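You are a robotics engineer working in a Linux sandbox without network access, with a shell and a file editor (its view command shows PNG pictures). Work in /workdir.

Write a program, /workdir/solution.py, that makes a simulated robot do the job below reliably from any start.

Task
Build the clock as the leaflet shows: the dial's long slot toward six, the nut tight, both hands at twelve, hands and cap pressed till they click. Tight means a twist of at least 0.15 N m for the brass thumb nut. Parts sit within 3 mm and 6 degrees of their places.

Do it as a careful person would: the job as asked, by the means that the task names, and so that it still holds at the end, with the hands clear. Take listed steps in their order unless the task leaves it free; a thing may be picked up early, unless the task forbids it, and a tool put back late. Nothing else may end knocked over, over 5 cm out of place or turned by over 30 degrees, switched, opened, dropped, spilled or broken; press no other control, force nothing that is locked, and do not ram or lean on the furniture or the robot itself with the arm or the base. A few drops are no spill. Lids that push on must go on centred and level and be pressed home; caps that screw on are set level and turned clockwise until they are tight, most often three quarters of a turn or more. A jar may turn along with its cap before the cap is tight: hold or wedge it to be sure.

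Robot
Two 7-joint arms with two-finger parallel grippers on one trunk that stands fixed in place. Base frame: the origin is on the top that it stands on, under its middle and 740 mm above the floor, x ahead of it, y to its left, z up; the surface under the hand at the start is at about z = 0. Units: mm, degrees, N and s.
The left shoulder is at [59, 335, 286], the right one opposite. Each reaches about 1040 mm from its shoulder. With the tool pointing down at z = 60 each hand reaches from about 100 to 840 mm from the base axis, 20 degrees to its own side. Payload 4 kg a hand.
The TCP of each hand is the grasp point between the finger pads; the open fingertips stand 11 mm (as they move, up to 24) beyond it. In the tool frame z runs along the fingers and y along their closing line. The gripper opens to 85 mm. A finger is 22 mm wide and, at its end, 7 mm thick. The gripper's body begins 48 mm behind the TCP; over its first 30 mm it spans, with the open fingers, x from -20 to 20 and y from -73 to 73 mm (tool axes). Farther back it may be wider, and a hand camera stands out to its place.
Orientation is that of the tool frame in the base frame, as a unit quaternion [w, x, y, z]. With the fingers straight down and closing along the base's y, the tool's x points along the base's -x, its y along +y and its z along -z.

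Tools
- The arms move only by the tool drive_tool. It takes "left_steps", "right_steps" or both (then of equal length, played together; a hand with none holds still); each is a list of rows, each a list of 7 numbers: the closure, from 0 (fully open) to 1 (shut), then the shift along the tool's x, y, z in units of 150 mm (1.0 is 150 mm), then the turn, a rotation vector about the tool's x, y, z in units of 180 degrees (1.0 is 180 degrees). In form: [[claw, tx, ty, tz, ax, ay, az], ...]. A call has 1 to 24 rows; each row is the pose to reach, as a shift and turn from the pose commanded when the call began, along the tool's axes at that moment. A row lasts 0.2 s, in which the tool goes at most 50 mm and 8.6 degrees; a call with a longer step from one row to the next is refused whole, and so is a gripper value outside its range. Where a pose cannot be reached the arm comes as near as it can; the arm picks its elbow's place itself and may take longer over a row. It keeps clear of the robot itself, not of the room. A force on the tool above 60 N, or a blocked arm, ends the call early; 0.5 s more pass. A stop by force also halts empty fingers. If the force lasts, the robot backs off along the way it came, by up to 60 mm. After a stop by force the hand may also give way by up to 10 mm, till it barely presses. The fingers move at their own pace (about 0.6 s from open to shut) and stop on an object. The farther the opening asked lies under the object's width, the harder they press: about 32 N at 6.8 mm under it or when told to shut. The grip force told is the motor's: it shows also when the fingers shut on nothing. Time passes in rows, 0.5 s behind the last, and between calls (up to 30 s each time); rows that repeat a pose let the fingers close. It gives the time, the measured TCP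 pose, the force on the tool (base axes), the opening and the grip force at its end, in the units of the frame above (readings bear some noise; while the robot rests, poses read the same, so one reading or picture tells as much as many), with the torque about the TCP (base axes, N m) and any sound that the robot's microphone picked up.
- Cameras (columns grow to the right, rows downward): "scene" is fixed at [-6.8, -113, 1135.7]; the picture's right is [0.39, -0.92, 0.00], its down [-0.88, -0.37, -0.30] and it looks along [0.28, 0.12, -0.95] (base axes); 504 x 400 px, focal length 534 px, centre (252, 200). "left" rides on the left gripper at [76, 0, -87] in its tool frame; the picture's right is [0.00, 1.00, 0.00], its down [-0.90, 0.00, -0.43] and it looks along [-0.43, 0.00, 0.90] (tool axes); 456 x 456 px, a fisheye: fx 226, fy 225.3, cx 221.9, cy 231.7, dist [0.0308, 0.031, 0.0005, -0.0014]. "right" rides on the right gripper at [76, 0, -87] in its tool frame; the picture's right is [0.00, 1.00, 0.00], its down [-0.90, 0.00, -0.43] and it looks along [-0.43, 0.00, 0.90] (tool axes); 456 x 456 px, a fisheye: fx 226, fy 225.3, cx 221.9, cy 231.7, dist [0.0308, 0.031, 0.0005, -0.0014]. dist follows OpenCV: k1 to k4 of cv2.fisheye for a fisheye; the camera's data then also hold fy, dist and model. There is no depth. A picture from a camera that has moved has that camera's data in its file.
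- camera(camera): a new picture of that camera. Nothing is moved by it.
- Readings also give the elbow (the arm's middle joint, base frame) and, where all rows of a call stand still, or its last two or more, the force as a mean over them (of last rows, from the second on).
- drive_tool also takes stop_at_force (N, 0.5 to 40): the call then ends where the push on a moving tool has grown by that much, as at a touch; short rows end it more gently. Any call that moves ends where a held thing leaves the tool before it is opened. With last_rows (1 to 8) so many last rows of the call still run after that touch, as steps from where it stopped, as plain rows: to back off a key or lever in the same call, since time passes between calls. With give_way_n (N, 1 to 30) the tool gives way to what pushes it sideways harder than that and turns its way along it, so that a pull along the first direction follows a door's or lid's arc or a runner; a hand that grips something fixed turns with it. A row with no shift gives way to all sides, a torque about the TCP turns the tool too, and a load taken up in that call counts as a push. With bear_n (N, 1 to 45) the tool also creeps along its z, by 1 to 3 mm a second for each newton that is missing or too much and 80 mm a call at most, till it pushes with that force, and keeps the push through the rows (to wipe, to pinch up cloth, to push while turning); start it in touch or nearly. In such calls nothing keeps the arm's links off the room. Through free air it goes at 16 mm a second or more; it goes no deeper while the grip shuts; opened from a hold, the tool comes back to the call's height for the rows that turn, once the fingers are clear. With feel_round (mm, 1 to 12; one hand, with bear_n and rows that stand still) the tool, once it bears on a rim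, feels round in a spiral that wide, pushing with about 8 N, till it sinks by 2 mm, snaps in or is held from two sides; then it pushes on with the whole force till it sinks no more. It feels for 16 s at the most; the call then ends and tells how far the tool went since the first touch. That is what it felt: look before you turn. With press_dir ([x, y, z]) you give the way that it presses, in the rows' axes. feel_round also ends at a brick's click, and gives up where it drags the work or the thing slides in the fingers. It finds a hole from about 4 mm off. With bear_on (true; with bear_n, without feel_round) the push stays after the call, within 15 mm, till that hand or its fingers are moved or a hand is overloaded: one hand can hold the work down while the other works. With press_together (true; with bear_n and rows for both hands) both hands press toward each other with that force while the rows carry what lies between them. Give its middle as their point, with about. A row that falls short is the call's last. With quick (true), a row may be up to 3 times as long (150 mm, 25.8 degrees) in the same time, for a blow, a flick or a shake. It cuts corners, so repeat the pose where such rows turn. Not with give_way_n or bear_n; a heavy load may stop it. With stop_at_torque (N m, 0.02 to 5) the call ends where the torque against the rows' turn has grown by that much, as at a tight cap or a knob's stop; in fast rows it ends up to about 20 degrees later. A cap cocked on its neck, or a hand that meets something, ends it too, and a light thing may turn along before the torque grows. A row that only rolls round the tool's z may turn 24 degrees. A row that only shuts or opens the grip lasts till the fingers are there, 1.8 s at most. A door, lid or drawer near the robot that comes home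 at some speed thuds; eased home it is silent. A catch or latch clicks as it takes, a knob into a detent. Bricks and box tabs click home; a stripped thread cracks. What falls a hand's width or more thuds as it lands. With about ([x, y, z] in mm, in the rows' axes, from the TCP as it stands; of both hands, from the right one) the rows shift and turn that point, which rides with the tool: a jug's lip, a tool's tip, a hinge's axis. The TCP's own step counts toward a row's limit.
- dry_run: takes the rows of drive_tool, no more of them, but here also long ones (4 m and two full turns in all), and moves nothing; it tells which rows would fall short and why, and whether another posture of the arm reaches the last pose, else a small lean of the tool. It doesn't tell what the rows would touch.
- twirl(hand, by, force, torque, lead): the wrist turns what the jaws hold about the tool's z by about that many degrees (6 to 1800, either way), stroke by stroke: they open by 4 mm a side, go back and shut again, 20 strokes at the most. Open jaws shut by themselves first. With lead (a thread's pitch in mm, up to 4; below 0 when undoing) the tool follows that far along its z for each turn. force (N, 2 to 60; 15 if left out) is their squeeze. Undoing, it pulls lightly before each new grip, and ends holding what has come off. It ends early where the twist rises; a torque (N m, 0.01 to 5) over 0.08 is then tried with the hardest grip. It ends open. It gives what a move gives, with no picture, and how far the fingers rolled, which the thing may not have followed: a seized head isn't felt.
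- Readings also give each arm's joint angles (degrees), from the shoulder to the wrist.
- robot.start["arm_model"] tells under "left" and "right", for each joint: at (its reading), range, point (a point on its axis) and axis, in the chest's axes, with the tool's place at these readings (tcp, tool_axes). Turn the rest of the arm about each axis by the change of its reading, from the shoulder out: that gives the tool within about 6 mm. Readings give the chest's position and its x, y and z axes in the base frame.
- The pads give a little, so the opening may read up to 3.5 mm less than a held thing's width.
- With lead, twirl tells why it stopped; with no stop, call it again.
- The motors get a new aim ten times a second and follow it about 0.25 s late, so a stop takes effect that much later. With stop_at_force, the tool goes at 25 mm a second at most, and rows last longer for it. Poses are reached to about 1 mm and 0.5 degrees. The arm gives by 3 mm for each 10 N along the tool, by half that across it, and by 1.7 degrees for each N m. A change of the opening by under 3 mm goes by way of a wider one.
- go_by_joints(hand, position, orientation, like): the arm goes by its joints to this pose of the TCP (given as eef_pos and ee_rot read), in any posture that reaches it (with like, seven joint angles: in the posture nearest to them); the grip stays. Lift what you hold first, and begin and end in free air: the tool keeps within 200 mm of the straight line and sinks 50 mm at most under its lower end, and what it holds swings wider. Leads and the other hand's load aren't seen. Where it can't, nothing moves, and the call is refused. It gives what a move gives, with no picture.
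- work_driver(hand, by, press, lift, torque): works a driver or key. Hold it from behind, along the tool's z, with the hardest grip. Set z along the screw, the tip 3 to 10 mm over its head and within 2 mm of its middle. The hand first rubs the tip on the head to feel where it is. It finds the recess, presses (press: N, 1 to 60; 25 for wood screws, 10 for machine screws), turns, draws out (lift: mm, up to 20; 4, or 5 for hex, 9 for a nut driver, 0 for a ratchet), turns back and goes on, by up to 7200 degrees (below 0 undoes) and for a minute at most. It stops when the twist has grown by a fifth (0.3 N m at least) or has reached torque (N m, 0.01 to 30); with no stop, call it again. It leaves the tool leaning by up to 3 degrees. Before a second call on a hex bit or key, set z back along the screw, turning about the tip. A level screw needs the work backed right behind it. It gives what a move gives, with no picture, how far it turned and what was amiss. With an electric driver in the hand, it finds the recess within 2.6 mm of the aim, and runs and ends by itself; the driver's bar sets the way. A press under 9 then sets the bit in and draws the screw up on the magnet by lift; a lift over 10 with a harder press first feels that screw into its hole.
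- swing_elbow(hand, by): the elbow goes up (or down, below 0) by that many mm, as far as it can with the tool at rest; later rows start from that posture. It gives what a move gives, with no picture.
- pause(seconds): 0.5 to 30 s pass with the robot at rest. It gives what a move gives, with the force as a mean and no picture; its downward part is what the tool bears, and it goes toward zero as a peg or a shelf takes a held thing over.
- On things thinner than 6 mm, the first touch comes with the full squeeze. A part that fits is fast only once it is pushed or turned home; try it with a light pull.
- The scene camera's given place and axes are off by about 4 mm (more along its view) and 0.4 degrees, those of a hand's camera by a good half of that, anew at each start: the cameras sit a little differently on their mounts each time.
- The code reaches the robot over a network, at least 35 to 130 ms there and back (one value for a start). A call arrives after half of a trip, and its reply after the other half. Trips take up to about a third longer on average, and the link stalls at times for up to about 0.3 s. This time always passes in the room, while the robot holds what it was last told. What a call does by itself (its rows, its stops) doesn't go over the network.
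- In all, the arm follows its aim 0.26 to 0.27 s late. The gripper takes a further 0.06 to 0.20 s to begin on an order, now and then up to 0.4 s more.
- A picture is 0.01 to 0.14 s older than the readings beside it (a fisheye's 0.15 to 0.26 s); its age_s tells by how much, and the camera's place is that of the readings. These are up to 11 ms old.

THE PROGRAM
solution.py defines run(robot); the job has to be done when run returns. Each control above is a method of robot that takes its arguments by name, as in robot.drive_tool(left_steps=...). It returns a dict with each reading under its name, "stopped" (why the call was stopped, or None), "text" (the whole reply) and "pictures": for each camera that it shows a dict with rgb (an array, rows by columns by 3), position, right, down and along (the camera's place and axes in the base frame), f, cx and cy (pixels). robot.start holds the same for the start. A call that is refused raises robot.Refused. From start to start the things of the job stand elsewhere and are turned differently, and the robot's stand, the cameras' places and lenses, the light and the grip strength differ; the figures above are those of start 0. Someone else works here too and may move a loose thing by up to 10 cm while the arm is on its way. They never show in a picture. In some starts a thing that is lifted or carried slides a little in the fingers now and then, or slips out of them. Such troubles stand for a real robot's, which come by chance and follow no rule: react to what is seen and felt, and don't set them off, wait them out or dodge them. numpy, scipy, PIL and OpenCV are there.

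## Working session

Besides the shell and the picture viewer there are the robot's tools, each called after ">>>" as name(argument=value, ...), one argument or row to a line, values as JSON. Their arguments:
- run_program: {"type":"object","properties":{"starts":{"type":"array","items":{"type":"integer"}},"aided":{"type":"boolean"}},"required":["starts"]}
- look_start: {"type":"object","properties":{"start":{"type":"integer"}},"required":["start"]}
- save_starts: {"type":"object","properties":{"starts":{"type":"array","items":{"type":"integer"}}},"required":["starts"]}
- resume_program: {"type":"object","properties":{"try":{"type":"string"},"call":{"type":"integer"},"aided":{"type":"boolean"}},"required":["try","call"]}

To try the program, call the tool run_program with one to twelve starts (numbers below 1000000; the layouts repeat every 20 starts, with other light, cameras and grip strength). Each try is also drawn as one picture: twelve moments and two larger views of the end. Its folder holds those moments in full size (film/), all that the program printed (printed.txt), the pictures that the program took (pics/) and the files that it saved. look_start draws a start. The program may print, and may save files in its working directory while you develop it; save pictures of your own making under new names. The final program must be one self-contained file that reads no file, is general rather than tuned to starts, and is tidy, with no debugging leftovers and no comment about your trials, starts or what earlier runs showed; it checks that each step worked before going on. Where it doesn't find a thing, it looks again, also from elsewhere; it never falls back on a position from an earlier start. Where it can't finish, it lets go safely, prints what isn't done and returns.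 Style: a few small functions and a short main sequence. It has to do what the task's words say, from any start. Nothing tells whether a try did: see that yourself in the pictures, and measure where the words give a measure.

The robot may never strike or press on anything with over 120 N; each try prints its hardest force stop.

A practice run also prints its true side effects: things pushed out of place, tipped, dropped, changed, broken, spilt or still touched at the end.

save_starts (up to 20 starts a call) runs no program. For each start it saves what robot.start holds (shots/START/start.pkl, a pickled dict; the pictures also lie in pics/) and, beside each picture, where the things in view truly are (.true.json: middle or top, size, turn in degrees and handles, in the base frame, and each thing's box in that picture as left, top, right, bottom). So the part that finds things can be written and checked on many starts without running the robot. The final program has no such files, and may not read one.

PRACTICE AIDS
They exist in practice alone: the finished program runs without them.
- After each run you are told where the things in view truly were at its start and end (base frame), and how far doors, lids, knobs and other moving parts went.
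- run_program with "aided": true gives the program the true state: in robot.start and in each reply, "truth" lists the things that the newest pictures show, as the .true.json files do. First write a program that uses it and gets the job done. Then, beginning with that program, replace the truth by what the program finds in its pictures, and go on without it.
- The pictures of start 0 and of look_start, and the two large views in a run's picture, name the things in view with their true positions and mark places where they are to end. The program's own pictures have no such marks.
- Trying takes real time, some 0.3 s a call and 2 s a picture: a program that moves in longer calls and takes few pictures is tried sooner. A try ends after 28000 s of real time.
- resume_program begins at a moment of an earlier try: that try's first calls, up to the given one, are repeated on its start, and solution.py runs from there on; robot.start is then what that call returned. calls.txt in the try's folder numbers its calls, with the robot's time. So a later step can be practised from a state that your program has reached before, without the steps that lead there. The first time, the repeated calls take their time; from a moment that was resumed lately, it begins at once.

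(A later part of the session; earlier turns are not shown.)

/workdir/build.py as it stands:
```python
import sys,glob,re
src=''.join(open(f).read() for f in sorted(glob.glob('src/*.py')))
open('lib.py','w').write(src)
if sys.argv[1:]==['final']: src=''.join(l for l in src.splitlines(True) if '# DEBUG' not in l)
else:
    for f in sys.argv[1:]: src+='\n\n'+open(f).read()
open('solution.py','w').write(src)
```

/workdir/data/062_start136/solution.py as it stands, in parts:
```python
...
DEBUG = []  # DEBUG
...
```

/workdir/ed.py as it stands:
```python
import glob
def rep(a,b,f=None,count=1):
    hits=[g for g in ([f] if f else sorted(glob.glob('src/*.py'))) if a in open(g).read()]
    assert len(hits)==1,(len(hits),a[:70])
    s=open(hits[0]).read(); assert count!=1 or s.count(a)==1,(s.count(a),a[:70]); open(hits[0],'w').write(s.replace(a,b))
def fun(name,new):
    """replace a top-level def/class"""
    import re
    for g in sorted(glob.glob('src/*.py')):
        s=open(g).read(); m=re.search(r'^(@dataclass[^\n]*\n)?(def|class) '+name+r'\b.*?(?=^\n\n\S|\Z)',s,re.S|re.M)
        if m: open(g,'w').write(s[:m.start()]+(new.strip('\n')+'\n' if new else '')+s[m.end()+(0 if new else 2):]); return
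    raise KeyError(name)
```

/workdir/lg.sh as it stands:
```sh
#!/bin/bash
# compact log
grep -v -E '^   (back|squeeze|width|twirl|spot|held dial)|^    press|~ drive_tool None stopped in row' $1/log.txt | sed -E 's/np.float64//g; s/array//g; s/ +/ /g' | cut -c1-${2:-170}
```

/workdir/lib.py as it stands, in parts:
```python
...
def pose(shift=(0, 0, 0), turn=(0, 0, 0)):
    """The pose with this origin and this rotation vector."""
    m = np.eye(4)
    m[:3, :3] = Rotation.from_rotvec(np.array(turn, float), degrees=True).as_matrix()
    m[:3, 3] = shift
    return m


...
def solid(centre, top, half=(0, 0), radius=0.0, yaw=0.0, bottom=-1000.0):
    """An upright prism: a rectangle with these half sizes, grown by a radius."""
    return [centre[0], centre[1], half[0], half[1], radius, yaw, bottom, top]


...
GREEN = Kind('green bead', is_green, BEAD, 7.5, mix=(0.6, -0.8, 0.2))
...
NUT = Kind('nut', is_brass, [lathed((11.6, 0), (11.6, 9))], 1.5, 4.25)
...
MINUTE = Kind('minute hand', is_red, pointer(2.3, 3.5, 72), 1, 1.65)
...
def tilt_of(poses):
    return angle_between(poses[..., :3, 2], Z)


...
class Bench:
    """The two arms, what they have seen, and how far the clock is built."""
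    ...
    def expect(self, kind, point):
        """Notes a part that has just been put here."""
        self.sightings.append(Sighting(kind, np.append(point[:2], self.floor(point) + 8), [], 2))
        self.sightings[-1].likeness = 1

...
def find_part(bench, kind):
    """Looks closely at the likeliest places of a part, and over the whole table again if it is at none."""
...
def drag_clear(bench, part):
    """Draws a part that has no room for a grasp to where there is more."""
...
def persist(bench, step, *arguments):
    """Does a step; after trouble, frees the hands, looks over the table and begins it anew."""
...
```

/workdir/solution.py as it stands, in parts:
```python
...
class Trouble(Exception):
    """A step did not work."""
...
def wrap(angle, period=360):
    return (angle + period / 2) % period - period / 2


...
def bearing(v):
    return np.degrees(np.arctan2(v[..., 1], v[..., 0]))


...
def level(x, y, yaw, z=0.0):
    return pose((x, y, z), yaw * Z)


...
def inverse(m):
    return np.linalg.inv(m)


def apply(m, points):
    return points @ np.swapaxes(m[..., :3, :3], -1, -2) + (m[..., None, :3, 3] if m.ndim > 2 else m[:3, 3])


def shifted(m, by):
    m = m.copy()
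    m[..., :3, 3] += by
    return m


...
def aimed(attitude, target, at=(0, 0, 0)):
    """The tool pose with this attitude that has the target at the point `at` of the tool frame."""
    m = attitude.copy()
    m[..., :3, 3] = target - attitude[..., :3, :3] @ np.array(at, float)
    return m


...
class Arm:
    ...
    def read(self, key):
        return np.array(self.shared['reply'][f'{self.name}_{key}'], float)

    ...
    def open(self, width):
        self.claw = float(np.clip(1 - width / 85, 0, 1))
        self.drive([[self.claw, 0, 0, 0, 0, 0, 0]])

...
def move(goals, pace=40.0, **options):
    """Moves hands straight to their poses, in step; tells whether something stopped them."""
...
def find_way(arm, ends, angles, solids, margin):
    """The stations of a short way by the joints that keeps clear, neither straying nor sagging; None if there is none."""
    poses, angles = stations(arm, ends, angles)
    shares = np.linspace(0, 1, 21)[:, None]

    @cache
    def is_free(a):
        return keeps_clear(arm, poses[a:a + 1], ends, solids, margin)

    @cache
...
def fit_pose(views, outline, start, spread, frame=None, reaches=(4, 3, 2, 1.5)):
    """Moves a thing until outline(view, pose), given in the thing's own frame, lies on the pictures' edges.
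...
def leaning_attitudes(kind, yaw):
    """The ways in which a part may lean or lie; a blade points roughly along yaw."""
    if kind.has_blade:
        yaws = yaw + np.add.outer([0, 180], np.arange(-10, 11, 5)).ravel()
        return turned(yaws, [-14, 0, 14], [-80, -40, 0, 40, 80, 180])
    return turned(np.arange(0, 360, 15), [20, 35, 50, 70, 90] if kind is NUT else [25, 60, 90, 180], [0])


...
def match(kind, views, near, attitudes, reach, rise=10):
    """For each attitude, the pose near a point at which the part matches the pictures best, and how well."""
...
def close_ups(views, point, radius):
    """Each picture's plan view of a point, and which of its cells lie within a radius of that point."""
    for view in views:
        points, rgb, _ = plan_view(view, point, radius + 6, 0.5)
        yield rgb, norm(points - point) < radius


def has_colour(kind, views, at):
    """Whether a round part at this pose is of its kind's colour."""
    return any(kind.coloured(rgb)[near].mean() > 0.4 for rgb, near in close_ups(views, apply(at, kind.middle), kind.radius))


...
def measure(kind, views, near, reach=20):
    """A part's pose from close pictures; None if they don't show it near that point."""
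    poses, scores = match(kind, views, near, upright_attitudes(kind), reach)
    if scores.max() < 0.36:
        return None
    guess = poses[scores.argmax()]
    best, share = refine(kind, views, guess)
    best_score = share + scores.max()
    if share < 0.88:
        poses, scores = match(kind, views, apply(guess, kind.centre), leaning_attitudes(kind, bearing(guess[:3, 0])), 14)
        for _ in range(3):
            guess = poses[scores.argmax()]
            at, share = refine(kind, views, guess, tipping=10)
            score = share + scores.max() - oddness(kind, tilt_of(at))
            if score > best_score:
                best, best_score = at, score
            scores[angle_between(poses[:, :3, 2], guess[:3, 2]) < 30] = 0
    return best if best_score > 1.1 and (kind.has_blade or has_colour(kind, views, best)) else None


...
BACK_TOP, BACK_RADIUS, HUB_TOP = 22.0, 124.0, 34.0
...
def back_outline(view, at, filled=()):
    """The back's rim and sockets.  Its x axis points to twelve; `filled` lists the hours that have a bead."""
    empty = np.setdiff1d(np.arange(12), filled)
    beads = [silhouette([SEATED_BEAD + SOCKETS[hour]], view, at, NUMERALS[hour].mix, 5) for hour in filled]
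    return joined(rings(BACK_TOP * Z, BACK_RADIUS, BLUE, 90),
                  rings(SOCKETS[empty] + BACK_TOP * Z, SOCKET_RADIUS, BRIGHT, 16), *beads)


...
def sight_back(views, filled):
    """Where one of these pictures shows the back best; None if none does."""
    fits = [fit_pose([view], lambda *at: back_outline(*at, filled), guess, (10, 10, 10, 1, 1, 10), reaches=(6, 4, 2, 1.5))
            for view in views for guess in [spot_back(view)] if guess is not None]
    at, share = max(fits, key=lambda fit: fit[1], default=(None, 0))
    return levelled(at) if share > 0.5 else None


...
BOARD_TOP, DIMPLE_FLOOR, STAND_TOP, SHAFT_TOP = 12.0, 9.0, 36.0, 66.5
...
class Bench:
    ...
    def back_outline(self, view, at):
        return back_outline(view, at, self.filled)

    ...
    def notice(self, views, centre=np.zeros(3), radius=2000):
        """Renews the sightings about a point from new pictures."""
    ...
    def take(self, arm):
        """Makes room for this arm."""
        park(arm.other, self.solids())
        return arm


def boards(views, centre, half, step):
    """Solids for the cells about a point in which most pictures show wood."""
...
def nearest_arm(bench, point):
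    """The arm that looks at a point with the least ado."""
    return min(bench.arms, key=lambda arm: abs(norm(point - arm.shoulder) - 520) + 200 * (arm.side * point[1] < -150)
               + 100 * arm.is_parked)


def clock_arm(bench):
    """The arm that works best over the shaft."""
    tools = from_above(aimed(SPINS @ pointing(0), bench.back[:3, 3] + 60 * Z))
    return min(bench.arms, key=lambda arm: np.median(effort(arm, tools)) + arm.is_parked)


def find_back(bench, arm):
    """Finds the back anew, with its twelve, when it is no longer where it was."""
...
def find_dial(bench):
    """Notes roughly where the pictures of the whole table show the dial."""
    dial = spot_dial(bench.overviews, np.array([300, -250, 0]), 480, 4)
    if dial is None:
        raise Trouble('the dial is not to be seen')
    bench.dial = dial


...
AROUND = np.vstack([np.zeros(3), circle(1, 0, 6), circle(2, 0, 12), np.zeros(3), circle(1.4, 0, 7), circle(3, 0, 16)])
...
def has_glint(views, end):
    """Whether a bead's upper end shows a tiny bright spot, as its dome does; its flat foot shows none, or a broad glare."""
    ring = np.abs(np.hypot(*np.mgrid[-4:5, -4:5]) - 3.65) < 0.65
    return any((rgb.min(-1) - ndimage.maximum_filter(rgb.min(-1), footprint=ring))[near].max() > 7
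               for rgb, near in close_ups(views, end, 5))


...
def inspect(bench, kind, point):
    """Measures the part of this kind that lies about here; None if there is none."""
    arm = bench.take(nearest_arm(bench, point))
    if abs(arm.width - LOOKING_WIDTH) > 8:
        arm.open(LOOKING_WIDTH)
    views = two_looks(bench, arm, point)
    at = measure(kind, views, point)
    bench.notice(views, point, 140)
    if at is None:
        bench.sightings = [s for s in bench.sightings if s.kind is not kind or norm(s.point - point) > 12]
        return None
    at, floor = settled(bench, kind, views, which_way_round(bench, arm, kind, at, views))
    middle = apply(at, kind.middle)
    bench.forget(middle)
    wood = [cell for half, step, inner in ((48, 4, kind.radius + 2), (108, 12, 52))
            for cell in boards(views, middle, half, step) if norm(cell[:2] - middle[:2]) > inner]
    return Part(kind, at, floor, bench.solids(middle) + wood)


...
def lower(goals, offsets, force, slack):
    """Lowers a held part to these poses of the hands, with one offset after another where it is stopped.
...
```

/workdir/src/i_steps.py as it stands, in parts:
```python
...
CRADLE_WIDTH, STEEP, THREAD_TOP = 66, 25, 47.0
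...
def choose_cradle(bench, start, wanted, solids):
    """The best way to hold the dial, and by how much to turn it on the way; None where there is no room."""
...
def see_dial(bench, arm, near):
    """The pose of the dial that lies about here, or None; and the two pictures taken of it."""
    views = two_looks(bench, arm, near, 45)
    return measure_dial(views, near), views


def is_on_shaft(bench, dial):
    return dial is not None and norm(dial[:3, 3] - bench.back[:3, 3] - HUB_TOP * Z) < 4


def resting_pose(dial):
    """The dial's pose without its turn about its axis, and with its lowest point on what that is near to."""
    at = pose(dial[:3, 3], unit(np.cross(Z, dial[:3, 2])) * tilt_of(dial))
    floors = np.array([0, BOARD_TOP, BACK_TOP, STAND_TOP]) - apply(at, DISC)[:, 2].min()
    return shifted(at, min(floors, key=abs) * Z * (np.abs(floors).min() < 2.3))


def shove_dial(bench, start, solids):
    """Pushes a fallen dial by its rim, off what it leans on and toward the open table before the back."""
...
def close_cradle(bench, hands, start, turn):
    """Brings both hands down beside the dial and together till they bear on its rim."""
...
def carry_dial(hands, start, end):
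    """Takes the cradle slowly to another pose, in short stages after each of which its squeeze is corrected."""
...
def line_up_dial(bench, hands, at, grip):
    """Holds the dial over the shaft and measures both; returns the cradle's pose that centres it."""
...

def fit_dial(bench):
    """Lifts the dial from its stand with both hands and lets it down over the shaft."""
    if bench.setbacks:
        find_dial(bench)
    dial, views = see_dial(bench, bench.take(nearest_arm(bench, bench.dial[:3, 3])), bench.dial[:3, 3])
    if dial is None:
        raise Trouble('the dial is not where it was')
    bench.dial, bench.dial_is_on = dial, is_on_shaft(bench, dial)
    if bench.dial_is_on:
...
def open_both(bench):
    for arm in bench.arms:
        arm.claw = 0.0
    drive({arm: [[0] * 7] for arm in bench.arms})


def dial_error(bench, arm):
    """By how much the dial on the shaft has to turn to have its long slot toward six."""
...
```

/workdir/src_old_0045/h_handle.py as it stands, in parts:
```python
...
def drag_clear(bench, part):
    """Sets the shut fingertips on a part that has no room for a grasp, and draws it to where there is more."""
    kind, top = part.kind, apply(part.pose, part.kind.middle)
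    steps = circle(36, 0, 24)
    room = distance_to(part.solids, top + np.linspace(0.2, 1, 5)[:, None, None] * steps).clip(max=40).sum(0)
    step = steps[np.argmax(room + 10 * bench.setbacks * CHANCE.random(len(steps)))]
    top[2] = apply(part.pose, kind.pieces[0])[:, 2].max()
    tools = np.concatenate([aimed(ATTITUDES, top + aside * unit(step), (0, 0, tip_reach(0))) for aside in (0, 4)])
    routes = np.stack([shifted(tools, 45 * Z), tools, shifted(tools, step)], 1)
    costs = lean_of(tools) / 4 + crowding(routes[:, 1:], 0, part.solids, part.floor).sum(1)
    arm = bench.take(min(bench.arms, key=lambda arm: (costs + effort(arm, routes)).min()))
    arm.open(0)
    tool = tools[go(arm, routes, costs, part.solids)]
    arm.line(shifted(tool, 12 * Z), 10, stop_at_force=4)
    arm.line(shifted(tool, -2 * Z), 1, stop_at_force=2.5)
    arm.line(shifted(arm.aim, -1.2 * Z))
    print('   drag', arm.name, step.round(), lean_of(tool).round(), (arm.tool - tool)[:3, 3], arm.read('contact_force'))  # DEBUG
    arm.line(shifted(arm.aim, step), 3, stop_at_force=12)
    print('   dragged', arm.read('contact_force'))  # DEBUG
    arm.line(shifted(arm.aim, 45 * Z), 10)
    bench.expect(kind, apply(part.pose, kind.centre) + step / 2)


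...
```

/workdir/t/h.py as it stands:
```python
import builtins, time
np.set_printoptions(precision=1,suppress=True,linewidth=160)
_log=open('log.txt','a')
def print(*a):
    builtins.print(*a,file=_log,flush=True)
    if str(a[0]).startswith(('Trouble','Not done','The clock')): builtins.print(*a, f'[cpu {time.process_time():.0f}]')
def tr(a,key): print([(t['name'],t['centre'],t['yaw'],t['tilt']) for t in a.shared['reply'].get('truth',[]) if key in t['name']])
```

```bash
cd /workdir && cat > /tmp/e.py <<'EOF'
exec(open('ed.py').read())
rep('''"""The stations of a short way by the joints that keeps clear, neither straying nor sagging; None if there is none."""''',
    '''"""The stations of a short way by the joints that keeps clear and neither strays nor sags; or None."""''')
rep("""    return any(kind.coloured(rgb)[near].mean() > 0.4 for rgb, near in close_ups(views, apply(at, kind.middle), kind.radius))
""","""    middle = apply(at, kind.middle)
    return any(kind.coloured(rgb)[near].mean() > 0.4 for rgb, near in close_ups(views, middle, kind.radius))
""")
rep("""        poses, scores = match(kind, views, apply(guess, kind.centre), leaning_attitudes(kind, bearing(guess[:3, 0])), 14)
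""","""        attitudes = leaning_attitudes(kind, bearing(guess[:3, 0]))
        poses, scores = match(kind, views, apply(guess, kind.centre), attitudes, 14)
""")
rep("""    fits = [fit_pose([view], lambda *at: back_outline(*at, filled), guess, (10, 10, 10, 1, 1, 10), reaches=(6, 4, 2, 1.5))
""","""    spread = (10, 10, 10, 1, 1, 10)
    fits = [fit_pose([view], lambda *at: back_outline(*at, filled), guess, spread, reaches=(6, 4, 2, 1.5))
""")
rep('''"""Whether a bead's upper end shows a tiny bright spot, as its dome does; its flat foot shows none, or a broad glare."""''',
    '''"""Whether a bead's upper end shows a tiny bright spot, as its dome does and its flat foot doesn't."""''')
fun('fit_dial','''def seat_dial(bench, hands, seat):
    """Lets the dial down over the shaft, and takes the hands out from under it."""
    move(hands.poses(shifted(seat, (SHAFT_TOP + 4) * Z)), 4)
    offset = lower(hands.poses(shifted(seat, (THREAD_TOP - 3) * Z)), 1.2 * AROUND, 4, 1)
    if offset is not None:
        seat = shifted(seat, offset + max(HUB_TOP, BACK_TOP + hands.hang + 1) * Z)
        move(hands.poses(seat), 1, stop_at_force=4)
    seat = bench.arms[0].aim @ inverse(hands.poses(np.eye(4))[bench.arms[0]])
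    move(hands.poses(seat, 2.5), 1)
    open_both(bench)
    move(hands.poses(shifted(seat, 3 * Z), 12), 3)
    move(hands.poses(shifted(seat, 80 * Z), 35), 20)


def bring_dial(bench, dial, views):
    """Lifts the dial with both hands from where these pictures show it, and puts it over the shaft."""
    start = resting_pose(dial)
    bench.notice(views, start[:3, 3], 160)
    solids = bench.solids(start[:3, 3]) + boards(views, start[:3, 3], 112, 8) + bench.bumps
    hands, turn = choose_cradle(bench, start, wrap(bearing(bench.back[:3, 0]) - bearing(dial[:3, 0])), solids)
    if hands is None:
        shove_dial(bench, start, solids)
        raise Trouble('the hands had no room beside the dial')
    print('   cradle', list(hands.hands.values()), turn)  # DEBUG
    close_cradle(bench, hands, start, turn)
    way = [start, shifted(start, 45 * Z), level(*start[:2, 3], 0, 90), level(*bench.back[:2, 3], turn, 90)]
    for here, there in itertools.pairwise(way):
        carry_dial(hands, here, there)
    seat_dial(bench, hands, line_up_dial(bench, hands, way[-1], aimed(inverse(start) @ dial, np.zeros(3))))


def fit_dial(bench):
    """Gets the dial onto the shaft, and checks that it is there."""
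    if bench.setbacks:
        find_dial(bench)
    dial, views = see_dial(bench, bench.take(nearest_arm(bench, bench.dial[:3, 3])), bench.dial[:3, 3])
    if dial is None:
        raise Trouble('the dial is not where it was')
    bench.dial = dial
    if not is_on_shaft(bench, dial):
        bring_dial(bench, dial, views)
        arm = bench.take(clock_arm(bench))
        find_back(bench, arm)
        dial_error(bench, arm)
    bench.dial_is_on = True
''')
EOF
python3 /tmp/e.py; python3 build.py final; awk 'length>120{print FILENAME": "FNR": "$0}' solution.py; grep -n "dial_is_on" src/*.py; sed -n '/^def seat_dial/,/^def open_both/p' src/i_steps.py | head -60; python3 build.py t/h.py; python3 -c "import lib"
```

```text
src/g_bench.py:53:        self.dial_is_on = False
src/g_bench.py:76:        if self.dial_is_on and self.on_back(point) < DIAL_RADIUS:
src/g_bench.py:86:                       solid(centre, DIAL_TOP, radius=DIAL_RADIUS + 1 if self.dial_is_on else 24)]
src/g_bench.py:94:            if not self.dial_is_on and target is None:
src/h_handle.py:299:    tool = tools[go(arm, routes, costs, solids if bench.dial_is_on else bench.solids())]
src/i_steps.py:214:    bench.dial_is_on = True
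def seat_dial(bench, hands, seat):
    """Lets the dial down over the shaft, and takes the hands out from under it."""
    move(hands.poses(shifted(seat, (SHAFT_TOP + 4) * Z)), 4)
    offset = lower(hands.poses(shifted(seat, (THREAD_TOP - 3) * Z)), 1.2 * AROUND, 4, 1)
    if offset is not None:
        seat = shifted(seat, offset + max(HUB_TOP, BACK_TOP + hands.hang + 1) * Z)
        move(hands.poses(seat), 1, stop_at_force=4)
    seat = bench.arms[0].aim @ inverse(hands.poses(np.eye(4))[bench.arms[0]])
    move(hands.poses(seat, 2.5), 1)
    open_both(bench)
    move(hands.poses(shifted(seat, 3 * Z), 12), 3)
    move(hands.poses(shifted(seat, 80 * Z), 35), 20)


def bring_dial(bench, dial, views):
    """Lifts the dial with both hands from where these pictures show it, and puts it over the shaft."""
    start = resting_pose(dial)
    bench.notice(views, start[:3, 3], 160)
    solids = bench.solids(start[:3, 3]) + boards(views, start[:3, 3], 112, 8) + bench.bumps
    hands, turn = choose_cradle(bench, start, wrap(bearing(bench.back[:3, 0]) - bearing(dial[:3, 0])), solids)
    if hands is None:
        shove_dial(bench, start, solids)
        raise Trouble('the hands had no room beside the dial')
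    print('   cradle', list(hands.hands.values()), turn)  # DEBUG
    close_cradle(bench, hands, start, turn)
    way = [start, shifted(start, 45 * Z), level(*start[:2, 3], 0, 90), level(*bench.back[:2, 3], turn, 90)]
    for here, there in itertools.pairwise(way):
        carry_dial(hands, here, there)
    seat_dial(bench, hands, line_up_dial(bench, hands, way[-1], aimed(inverse(start) @ dial, np.zeros(3))))


def fit_dial(bench):
    """Gets the dial onto the shaft, and checks that it is there."""
    if bench.setbacks:
        find_dial(bench)
    dial, views = see_dial(bench, bench.take(nearest_arm(bench, bench.dial[:3, 3])), bench.dial[:3, 3])
    if dial is None:
        raise Trouble('the dial is not where it was')
    bench.dial = dial
    if not is_on_shaft(bench, dial):
        bring_dial(bench, dial, views)
        arm = bench.take(clock_arm(bench))
        find_back(bench, arm)
        dial_error(bench, arm)
    bench.dial_is_on = True


def open_both(bench):
```

```bash
cd /workdir && cat > /tmp/e.py <<'EOF'
exec(open('ed.py').read())
rep("solids if bench.dial_is_on else bench.solids())]","solids)]")
EOF
python3 /tmp/e.py; cat > t/e72.py <<'EOF'
def run(robot):
    B=Bench(robot); persist(B,get_bearings)
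    def one(B,kind):
        part=find_part(B,kind); part.solids=part.solids+[solid(B.stand,44,radius=78)]
        drag_clear(B,part); again=find_part(B,kind); B.expect(kind,apply(again.pose,kind.centre))
        builtins.print(kind.name,part.pose[:3,3],tilt_of(part.pose).round(),'->',(again.pose-part.pose)[:3,3],tilt_of(again.pose).round())
    for kind in (MINUTE,NUT,GREEN): persist(B,one,kind)
EOF
python3 build.py t/h.py t/e72.py
```

```text
(no output)
```

>>> run_program(
  starts=[6,15,13],
  aided=true,
)

```text
start 6: the program ran to its end; ended at 275 s after 146 calls; force stops 0; side effects: none; picture: runs/072_start6/film.png
truly, at the start (base frame, mm): oak clock back middle [264.0, -130.0, 33.0], turned -90.0 degrees; orange glass bead middle [97.0, 171.0, 10.0], turned 165.0 degrees; green glass bead middle [347.0, 292.0, 10.0], turned 4.0 degrees; green glass bead middle [88.0, 222.0, 10.0], turned -158.0 degrees; blue glass bead middle [310.0, 25.0, 10.0], turned 37.0 degrees; green glass bead middle [76.0, 52.0, 10.0], turned -1.0 degrees; green glass bead middle [82.0, 102.0, 10.0], turned 142.0 degrees; blue glass bead middle [125.0, 127.0, 10.0], turned -165.0 degrees; green glass bead middle [169.0, 298.0, 10.0], turned 178.0 degrees; green glass bead middle [172.0, 222.0, 19.0], turned 104.0 degrees; blue glass bead middle [93.0, -144.0, 10.0], turned 79.0 degrees; green glass bead middle [-27.0, 224.0, 10.0], turned -145.0 degrees; green glass bead middle [396.0, 152.0, 10.0], turned -177.0 degrees; sand dollar dial middle [313.0, -445.0, 38.0], turned -90.0 degrees; brass thumb nut middle [369.0, -288.0, 11.0], turned 69.0 degrees; short hour hand middle [134.0, -567.0, 3.0], turned -139.0 degrees
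truly, at the end (base frame, mm): oak clock back middle [246.0, -105.0, 33.0], turned -90.0 degrees; orange glass bead middle [97.0, 171.0, 10.0], turned 165.0 degrees; green glass bead middle [88.0, 222.0, 10.0], turned -158.0 degrees; blue glass bead middle [310.0, 25.0, 10.0], turned 37.0 degrees; green glass bead middle [75.0, 53.0, 10.0], turned -4.0 degrees; green glass bead middle [82.0, 102.0, 10.0], turned 142.0 degrees; blue glass bead middle [125.0, 127.0, 10.0], turned -165.0 degrees; green glass bead middle [169.0, 298.0, 10.0], turned 178.0 degrees; green glass bead middle [172.0, 222.0, 19.0], turned 104.0 degrees; blue glass bead middle [93.0, -144.0, 10.0], turned 79.0 degrees; green glass bead middle [-27.0, 224.0, 10.0], turned -145.0 degrees; green glass bead middle [396.0, 152.0, 10.0], turned -177.0 degrees; sand dollar dial middle [313.0, -445.0, 38.0], turned -90.0 degrees; brass thumb nut middle [370.0, -257.0, 5.0], turned 75.0 degrees; long minute hand middle [274.0, -283.0, 3.0], turned -86.0 degrees; bead board middle [258.0, 155.0, 6.0], turned -90.0 degrees
minute hand [ 239.4 -311.5   12. ] 0.0 -> [  3.7  26.4 -12. ] 0.0
nut [ 370.6 -291.5    8.3] 46.0 -> [ 0.5 34.4 -8.3] 0.0
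green bead [77.1 51.9  0. ] 0.0 -> [-0.7  1.   0. ] 0.0

start 15: the program ran to its end; ended at 266 s after 143 calls; force stops 0; side effects: none; picture: runs/072_start15/film.png
truly, at the start (base frame, mm): oak clock back middle [364.0, -230.0, 33.0], turned -90.0 degrees; orange glass bead middle [513.0, -40.0, 9.0], turned 64.0 degrees; green glass bead middle [445.0, 227.0, 10.0], turned -81.0 degrees; green glass bead middle [254.0, -74.0, 10.0], turned -102.0 degrees; blue glass bead middle [190.0, 54.0, 10.0], turned -18.0 degrees; green glass bead middle [303.0, 236.0, 10.0], turned 166.0 degrees; green glass bead middle [412.0, -72.0, 10.0], turned 140.0 degrees; blue glass bead middle [463.0, -73.0, 10.0], turned 72.0 degrees; green glass bead middle [52.0, 93.0, 10.0], turned 59.0 degrees; green glass bead middle [490.0, 20.0, 10.0], turned -148.0 degrees; blue glass bead middle [212.0, 197.0, 10.0], turned -13.0 degrees; green glass bead middle [352.0, 165.0, 10.0], turned -31.0 degrees; green glass bead middle [139.0, -259.0, 10.0], turned 82.0 degrees; sand dollar dial middle [413.0, -545.0, 38.0], turned -90.0 degrees; brass thumb nut middle [400.0, -389.0, 12.0], turned -172.0 degrees; short hour hand middle [293.0, -656.0, 10.0], turned -178.0 degrees
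truly, at the end (base frame, mm): oak clock back middle [364.0, -230.0, 33.0], turned -90.0 degrees; orange glass bead middle [513.0, -40.0, 9.0], turned 64.0 degrees; green glass bead middle [445.0, 227.0, 10.0], turned -81.0 degrees; green glass bead middle [254.0, -74.0, 10.0], turned -102.0 degrees; blue glass bead middle [190.0, 54.0, 10.0], turned -18.0 degrees; green glass bead middle [303.0, 236.0, 10.0], turned 166.0 degrees; green glass bead middle [412.0, -72.0, 10.0], turned 140.0 degrees; blue glass bead middle [463.0, -73.0, 10.0], turned 72.0 degrees; green glass bead middle [86.0, 93.0, 10.0], turned 59.0 degrees; green glass bead middle [490.0, 20.0, 10.0], turned -148.0 degrees; blue glass bead middle [212.0, 197.0, 10.0], turned -13.0 degrees; green glass bead middle [352.0, 165.0, 10.0], turned -31.0 degrees; green glass bead middle [139.0, -259.0, 10.0], turned 82.0 degrees; sand dollar dial middle [413.0, -545.0, 38.0], turned -90.0 degrees; brass thumb nut middle [408.0, -380.0, 12.0], turned -179.0 degrees; long minute hand middle [184.0, -436.0, 3.0], turned 44.0 degrees
minute hand [ 206.5 -459.4    0. ] 0.0 -> [-1.2 -0.   0. ] 0.0
nut [ 399.7 -393.4    9.2] 52.0 -> [8.  8.1 2.4] 90.0
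green bead [51.4 92.2  0. ] 0.0 -> [33.8  0.5 -0. ] 0.0

start 13: the program ran to its end; ended at 249 s after 120 calls; force stops 0; side effects: none; picture: runs/072_start13/film.png
truly, at the start (base frame, mm): oak clock back middle [364.0, -130.0, 33.0], turned -90.0 degrees; orange glass bead middle [196.0, 101.0, 10.0], turned 31.0 degrees; green glass bead middle [428.0, 287.0, 10.0], turned -39.0 degrees; green glass bead middle [297.0, 21.0, 10.0], turned 76.0 degrees; blue glass bead middle [178.0, -65.0, 10.0], turned -172.0 degrees; green glass bead middle [185.0, 49.0, 10.0], turned -157.0 degrees; green glass bead middle [187.0, 191.0, 10.0], turned -127.0 degrees; blue glass bead middle [151.0, 121.0, 10.0], turned -113.0 degrees; green glass bead middle [189.0, -3.0, 10.0], turned -86.0 degrees; green glass bead middle [491.0, 213.0, 10.0], turned -65.0 degrees; blue glass bead middle [237.0, 41.0, 10.0], turned -48.0 degrees; green glass bead middle [344.0, 281.0, 10.0], turned -157.0 degrees; green glass bead middle [206.0, 244.0, 10.0], turned 77.0 degrees; sand dollar dial middle [413.0, -445.0, 38.0], turned -90.0 degrees; brass thumb nut middle [478.0, -335.0, 17.0], turned -3.0 degrees; short hour hand middle [283.0, -528.0, 15.0], turned 148.0 degrees
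truly, at the end (base frame, mm): oak clock back middle [364.0, -130.0, 33.0], turned -90.0 degrees; orange glass bead middle [196.0, 101.0, 10.0], turned 31.0 degrees; green glass bead middle [428.0, 287.0, 10.0], turned -39.0 degrees; green glass bead middle [297.0, 21.0, 10.0], turned 76.0 degrees; blue glass bead middle [178.0, -65.0, 10.0], turned -172.0 degrees; green glass bead middle [185.0, 49.0, 10.0], turned -157.0 degrees; green glass bead middle [187.0, 191.0, 10.0], turned -127.0 degrees; blue glass bead middle [151.0, 121.0, 10.0], turned -113.0 degrees; green glass bead middle [153.0, -2.0, 10.0], turned -86.0 degrees; green glass bead middle [491.0, 213.0, 10.0], turned -65.0 degrees; blue glass bead middle [237.0, 41.0, 10.0], turned -48.0 degrees; green glass bead middle [344.0, 281.0, 10.0], turned -157.0 degrees; green glass bead middle [206.0, 244.0, 10.0], turned 77.0 degrees; sand dollar dial middle [413.0, -445.0, 38.0], turned -90.0 degrees; brass thumb nut middle [501.0, -319.0, 11.0], turned -7.0 degrees; short hour hand middle [283.0, -528.0, 15.0], turned 148.0 degrees
minute hand [ 341.9 -285.5   12. ] 0.0 -> [ 0.4 10.1 -8.8] 24.0
nut [ 479.4 -335.6   12. ] 0.0 -> [19.8 15.9 -4.2] 42.0
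green bead [189.6  -2.9   0. ] 0.0 -> [-35.8   1.5  -0. ] 0.0
```

```bash
cd /workdir && for s in 6 15; do bash lg.sh runs/072_start$s 150 | grep -v faces; done; python3 - <<'EOF'
from PIL import Image
im=Image.open('/workdir/runs/072_start6/film.png'); print(im.size)
EOF
```

```text
 cal right [0.09, 0.19, 1.73, -0.5, -0.02, 0.0] [ 234.4 -105.4] 0.4 0.48 0.26
 cal right [0.4, -0.18, 2.04, -0.56, -0.03, -0.0] [ 234.5 -105.3] 0.3 0.94 0.61
 cal left [1.11, 1.52, -2.8, -0.43, 0.04, -0.0] [ 233.3 -104.9] 0.0 0.95 0.6
 saw minute hand right [ 266. -325. 10.] (([ 239.6, -311.5, 12.4]), (0.0)) [(0.0, 1.0, 0.9)]
 drag left [ 0. 36. 0.] 0.0 [ 0.1 0.5 -0.2] [-0.2 0.7 0.6]
 dragged [ 0.1 35.9 -12. ] [ 0.1 -0.3 0.4]
 saw minute hand right [ 261. -303. 8.] (([ 243.4, -285.1, 0.6]), (0.0)) [(0.0, 0.92, 0.8)]
 saw nut right [ 390. -130. 10.] None []
 saw nut right [ 370. -289. 10.] (([ 370.6, -291.5, 8.8]), (46.0)) [(0.0, 0.51, 0.62), (46.0, 0.91, 0.75), (27.0, 0.49, 0.66), (28.0, 0.47, 0.63)]
 drag right [ 0. 36. 0.] 0.0 [ 0.3 -0.2 -2.5] [ 1.5 -0.1 -0.1]
 dragged [ -0.1 34.8 -14.1] [ 0.7 -1.6 3.6]
 saw nut right [ 371. -270. 8.] (([ 371.1, -257.1, 0. ]), (0.0)) [(0.0, 0.94, 0.84)]
 saw green bead right [76. 52. 10.] (([77.1, 51.9, 0.5]), (0.0)) [(0.0, 0.82, 0.78), (180.0, 0.85, 0.77), (1.0, 0.82, 0.7), (62.0, 0.55, 0.66)]
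 drag right [ 18. -31. 0.] 24.0 [-0. -0.2 1.5] [ 0.1 0.7 -0.4]
 dragged [ 10.7 -34.2 -14.3] [-1.3 2.8 5. ]
 saw green bead right [86. 36. 8.] (([76.5, 52.9, 0.4]), (0.0)) [(0.0, 0.82, 0.73), (178.0, 0.78, 0.76), (60.0, 0.63, 0.73), (84.0, 0.58, 0.72)]
 cal right [2.71, -1.26, -0.96, -0.2, 0.12, 0.0] [ 350. -230.6] -0.0 0.96 0.6
 cal left [-1.25, 0.83, 4.17, -0.48, -0.02, 0.0] [ 351.1 -230.1] -0.2 0.92 0.46
 saw minute hand right [ 189. -441. 10.] (([ 206.5, -459.5, 0.3]), (0.0)) [(0.0, 0.99, 0.85)]
 drag right [-35. -9. 0.] 24.0 [ 0.3 -0.1 3.2] [-0.3 -0.1 1. ]
 dragged [-35. -6.6 -1.7] [3.1 0.4 4.4]
 saw minute hand right [ 172. -447. 8.] (([ 205.1, -459.5, 0.9]), (0.0)) [(0.0, 0.95, 0.86)]
 saw nut right [ 398. -391. 10.] (([ 399.7, -393.4, 9. ]), (52.0)) [(0.0, 0.42, 0.69), (52.0, 0.83, 0.84), (18.0, 0.45, 0.73), (16.0, 0.5, 0.72)]
 drag right [25. 25. 0.] 0.0 [ 1.1 0.2 -0.1] [ 0.2 -0.2 0. ]
 dragged [ 26.6 25.4 -11.5] [-0.2 0. -0.3]
 saw nut right [ 412. -377. 8.] None [(0.0, 0.37, 0.39), (91.0, 0.81, 0.74), (89.0, 0.82, 0.74), (50.0, 0.41, 0.41)]
 saw nut right [ 409. -382. 10.] (([ 407.4, -376.4, 11.8]), (90.0)) [(0.0, 0.34, 0.45), (90.0, 0.87, 0.69), (90.0, 0.88, 0.69), (57.0, 0.47, 0.54)]
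 saw green bead right [53. 92. 10.] (([51.4, 92.3, 0.2]), (0.0)) [(0.0, 0.96, 0.77)]
 drag right [36. 0. 0.] 0.0 [0.4 0.6 0. ] [-0.1 -0.2 0.1]
 dragged [35.8 0.3 -0.1] [-1.3 0.6 4. ]
 saw green bead right [69. 92. 8.] (([85.2, 92.8, -0.3]), (0.0)) [(0.0, 0.84, 0.69), (177.0, 0.73, 0.7), (6.0, 0.73, 0.65), (81.0, 0.68, 0.65)]
(1280, 1000)
```

```bash
cd /workdir && cat build.py && ls src t runs | head -120
```

```text
import sys,glob,re
src=''.join(open(f).read() for f in sorted(glob.glob('src/*.py')))
open('lib.py','w').write(src)
if sys.argv[1:]==['final']: src=''.join(l for l in src.splitlines(True) if '# DEBUG' not in l)
else:
    for f in sys.argv[1:]: src+='\n\n'+open(f).read()
open('solution.py','w').write(src)
runs:
003_start17
004_start17
005_start17
006_start0
006_start1
006_start2
006_start3
006_start4
006_start5
006_start6
006_start7
006_start8
006_start9
007_start10
007_start11
007_start12
007_start13
007_start14
007_start15
007_start16
007_start17
007_start18
007_start19
008_start0
008_start15
008_start18
009_start0
009_start15
009_start17
009_start18
009_start6
009_start8
010_start0
011_start0
012_start0
013_start0
014_start0
015_start0
016_start0
017_start0
018_start0
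019_start0
020_start0
021_start0
022_start0
023_start0
024_start0
025_start0
026_start0
026_start15
027_start0
027_start15
028_start0
028_start1
029_start0
029_start17
029_start2
029_start6
030_start0
031_start0
032_start0
033_start20
033_start21
033_start22
033_start24
033_start26
033_start28
033_start35
033_start37
034_start40
034_start42
034_start45
034_start46
034_start48
034_start50
034_start55
034_start57
035_start62
035_start65
035_start66
035_start68
035_start70
035_start74
035_start75
035_start77
036_start75
037_start75
038_start75
039_start65
040_start65
041_start65
042_start65
043_start65
044_start65
045_start80
045_start81
045_start83
045_start84
045_start87
045_start89
045_start91
045_start92
045_start95
046_start95
047_start65
048_start115
048_start82
048_start86
048_start88
048_start93
048_start96
048_start97
048_start98
048_start99
049_start115
050_start95
051_start97
052_start97
053_start100
```

```bash
cd /workdir && python3 build.py t/h.py && python3 -c "import ast;ast.parse(open('solution.py').read())" && cat t/h.py && cat fin.sh && df -h /workdir | tail -1
```

```text
import builtins, time
np.set_printoptions(precision=1,suppress=True,linewidth=160)
_log=open('log.txt','a')
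def print(*a):
    builtins.print(*a,file=_log,flush=True)
    if str(a[0]).startswith(('Trouble','Not done','The clock')): builtins.print(*a, f'[cpu {time.process_time():.0f}]')
def tr(a,key): print([(t['name'],t['centre'],t['yaw'],t['tilt']) for t in a.shared['reply'].get('truth',[]) if key in t['name']])
#!/bin/bash
# closing facts of each try of a run, and a montage of the last pictures
for r in runs/$1_*; do echo "$(basename $r) $(grep -E 'on shaft (hour|minute|cap)|snap|pop|thud|crack' $r/log.txt | sed -E 's/ +/ /g; s/on shaft //; s/~ [a-z_]+ //; s/ None//; s/ hand//; s/ [0-9.]+ [0-9.]+$//' | tr -d '\n' | cut -c1-330)"; done
python3 - $1 <<'P'
import sys,glob
from PIL import Image,ImageDraw
rs=sorted(glob.glob(f'runs/{sys.argv[1]}_*')); W=Image.new('RGB',(4*330,330*((len(rs)+3)//4)))
for k,r in enumerate(rs):
    f=sorted(glob.glob(r+'/pics/*t.png'),key=lambda p:int(p.split('/')[-1].split('_')[0]))[-1]
    im=Image.open(f).convert('RGB').crop((40,0,416,376)).resize((330,330),Image.LANCZOS); ImageDraw.Draw(im).text((3,3),r[5:],fill='yellow'); W.paste(im,(k%4*330,k//4*330))
W.save('v/fin.png')
P
/dev/vda        252G  8.1G   74G  10% /
```

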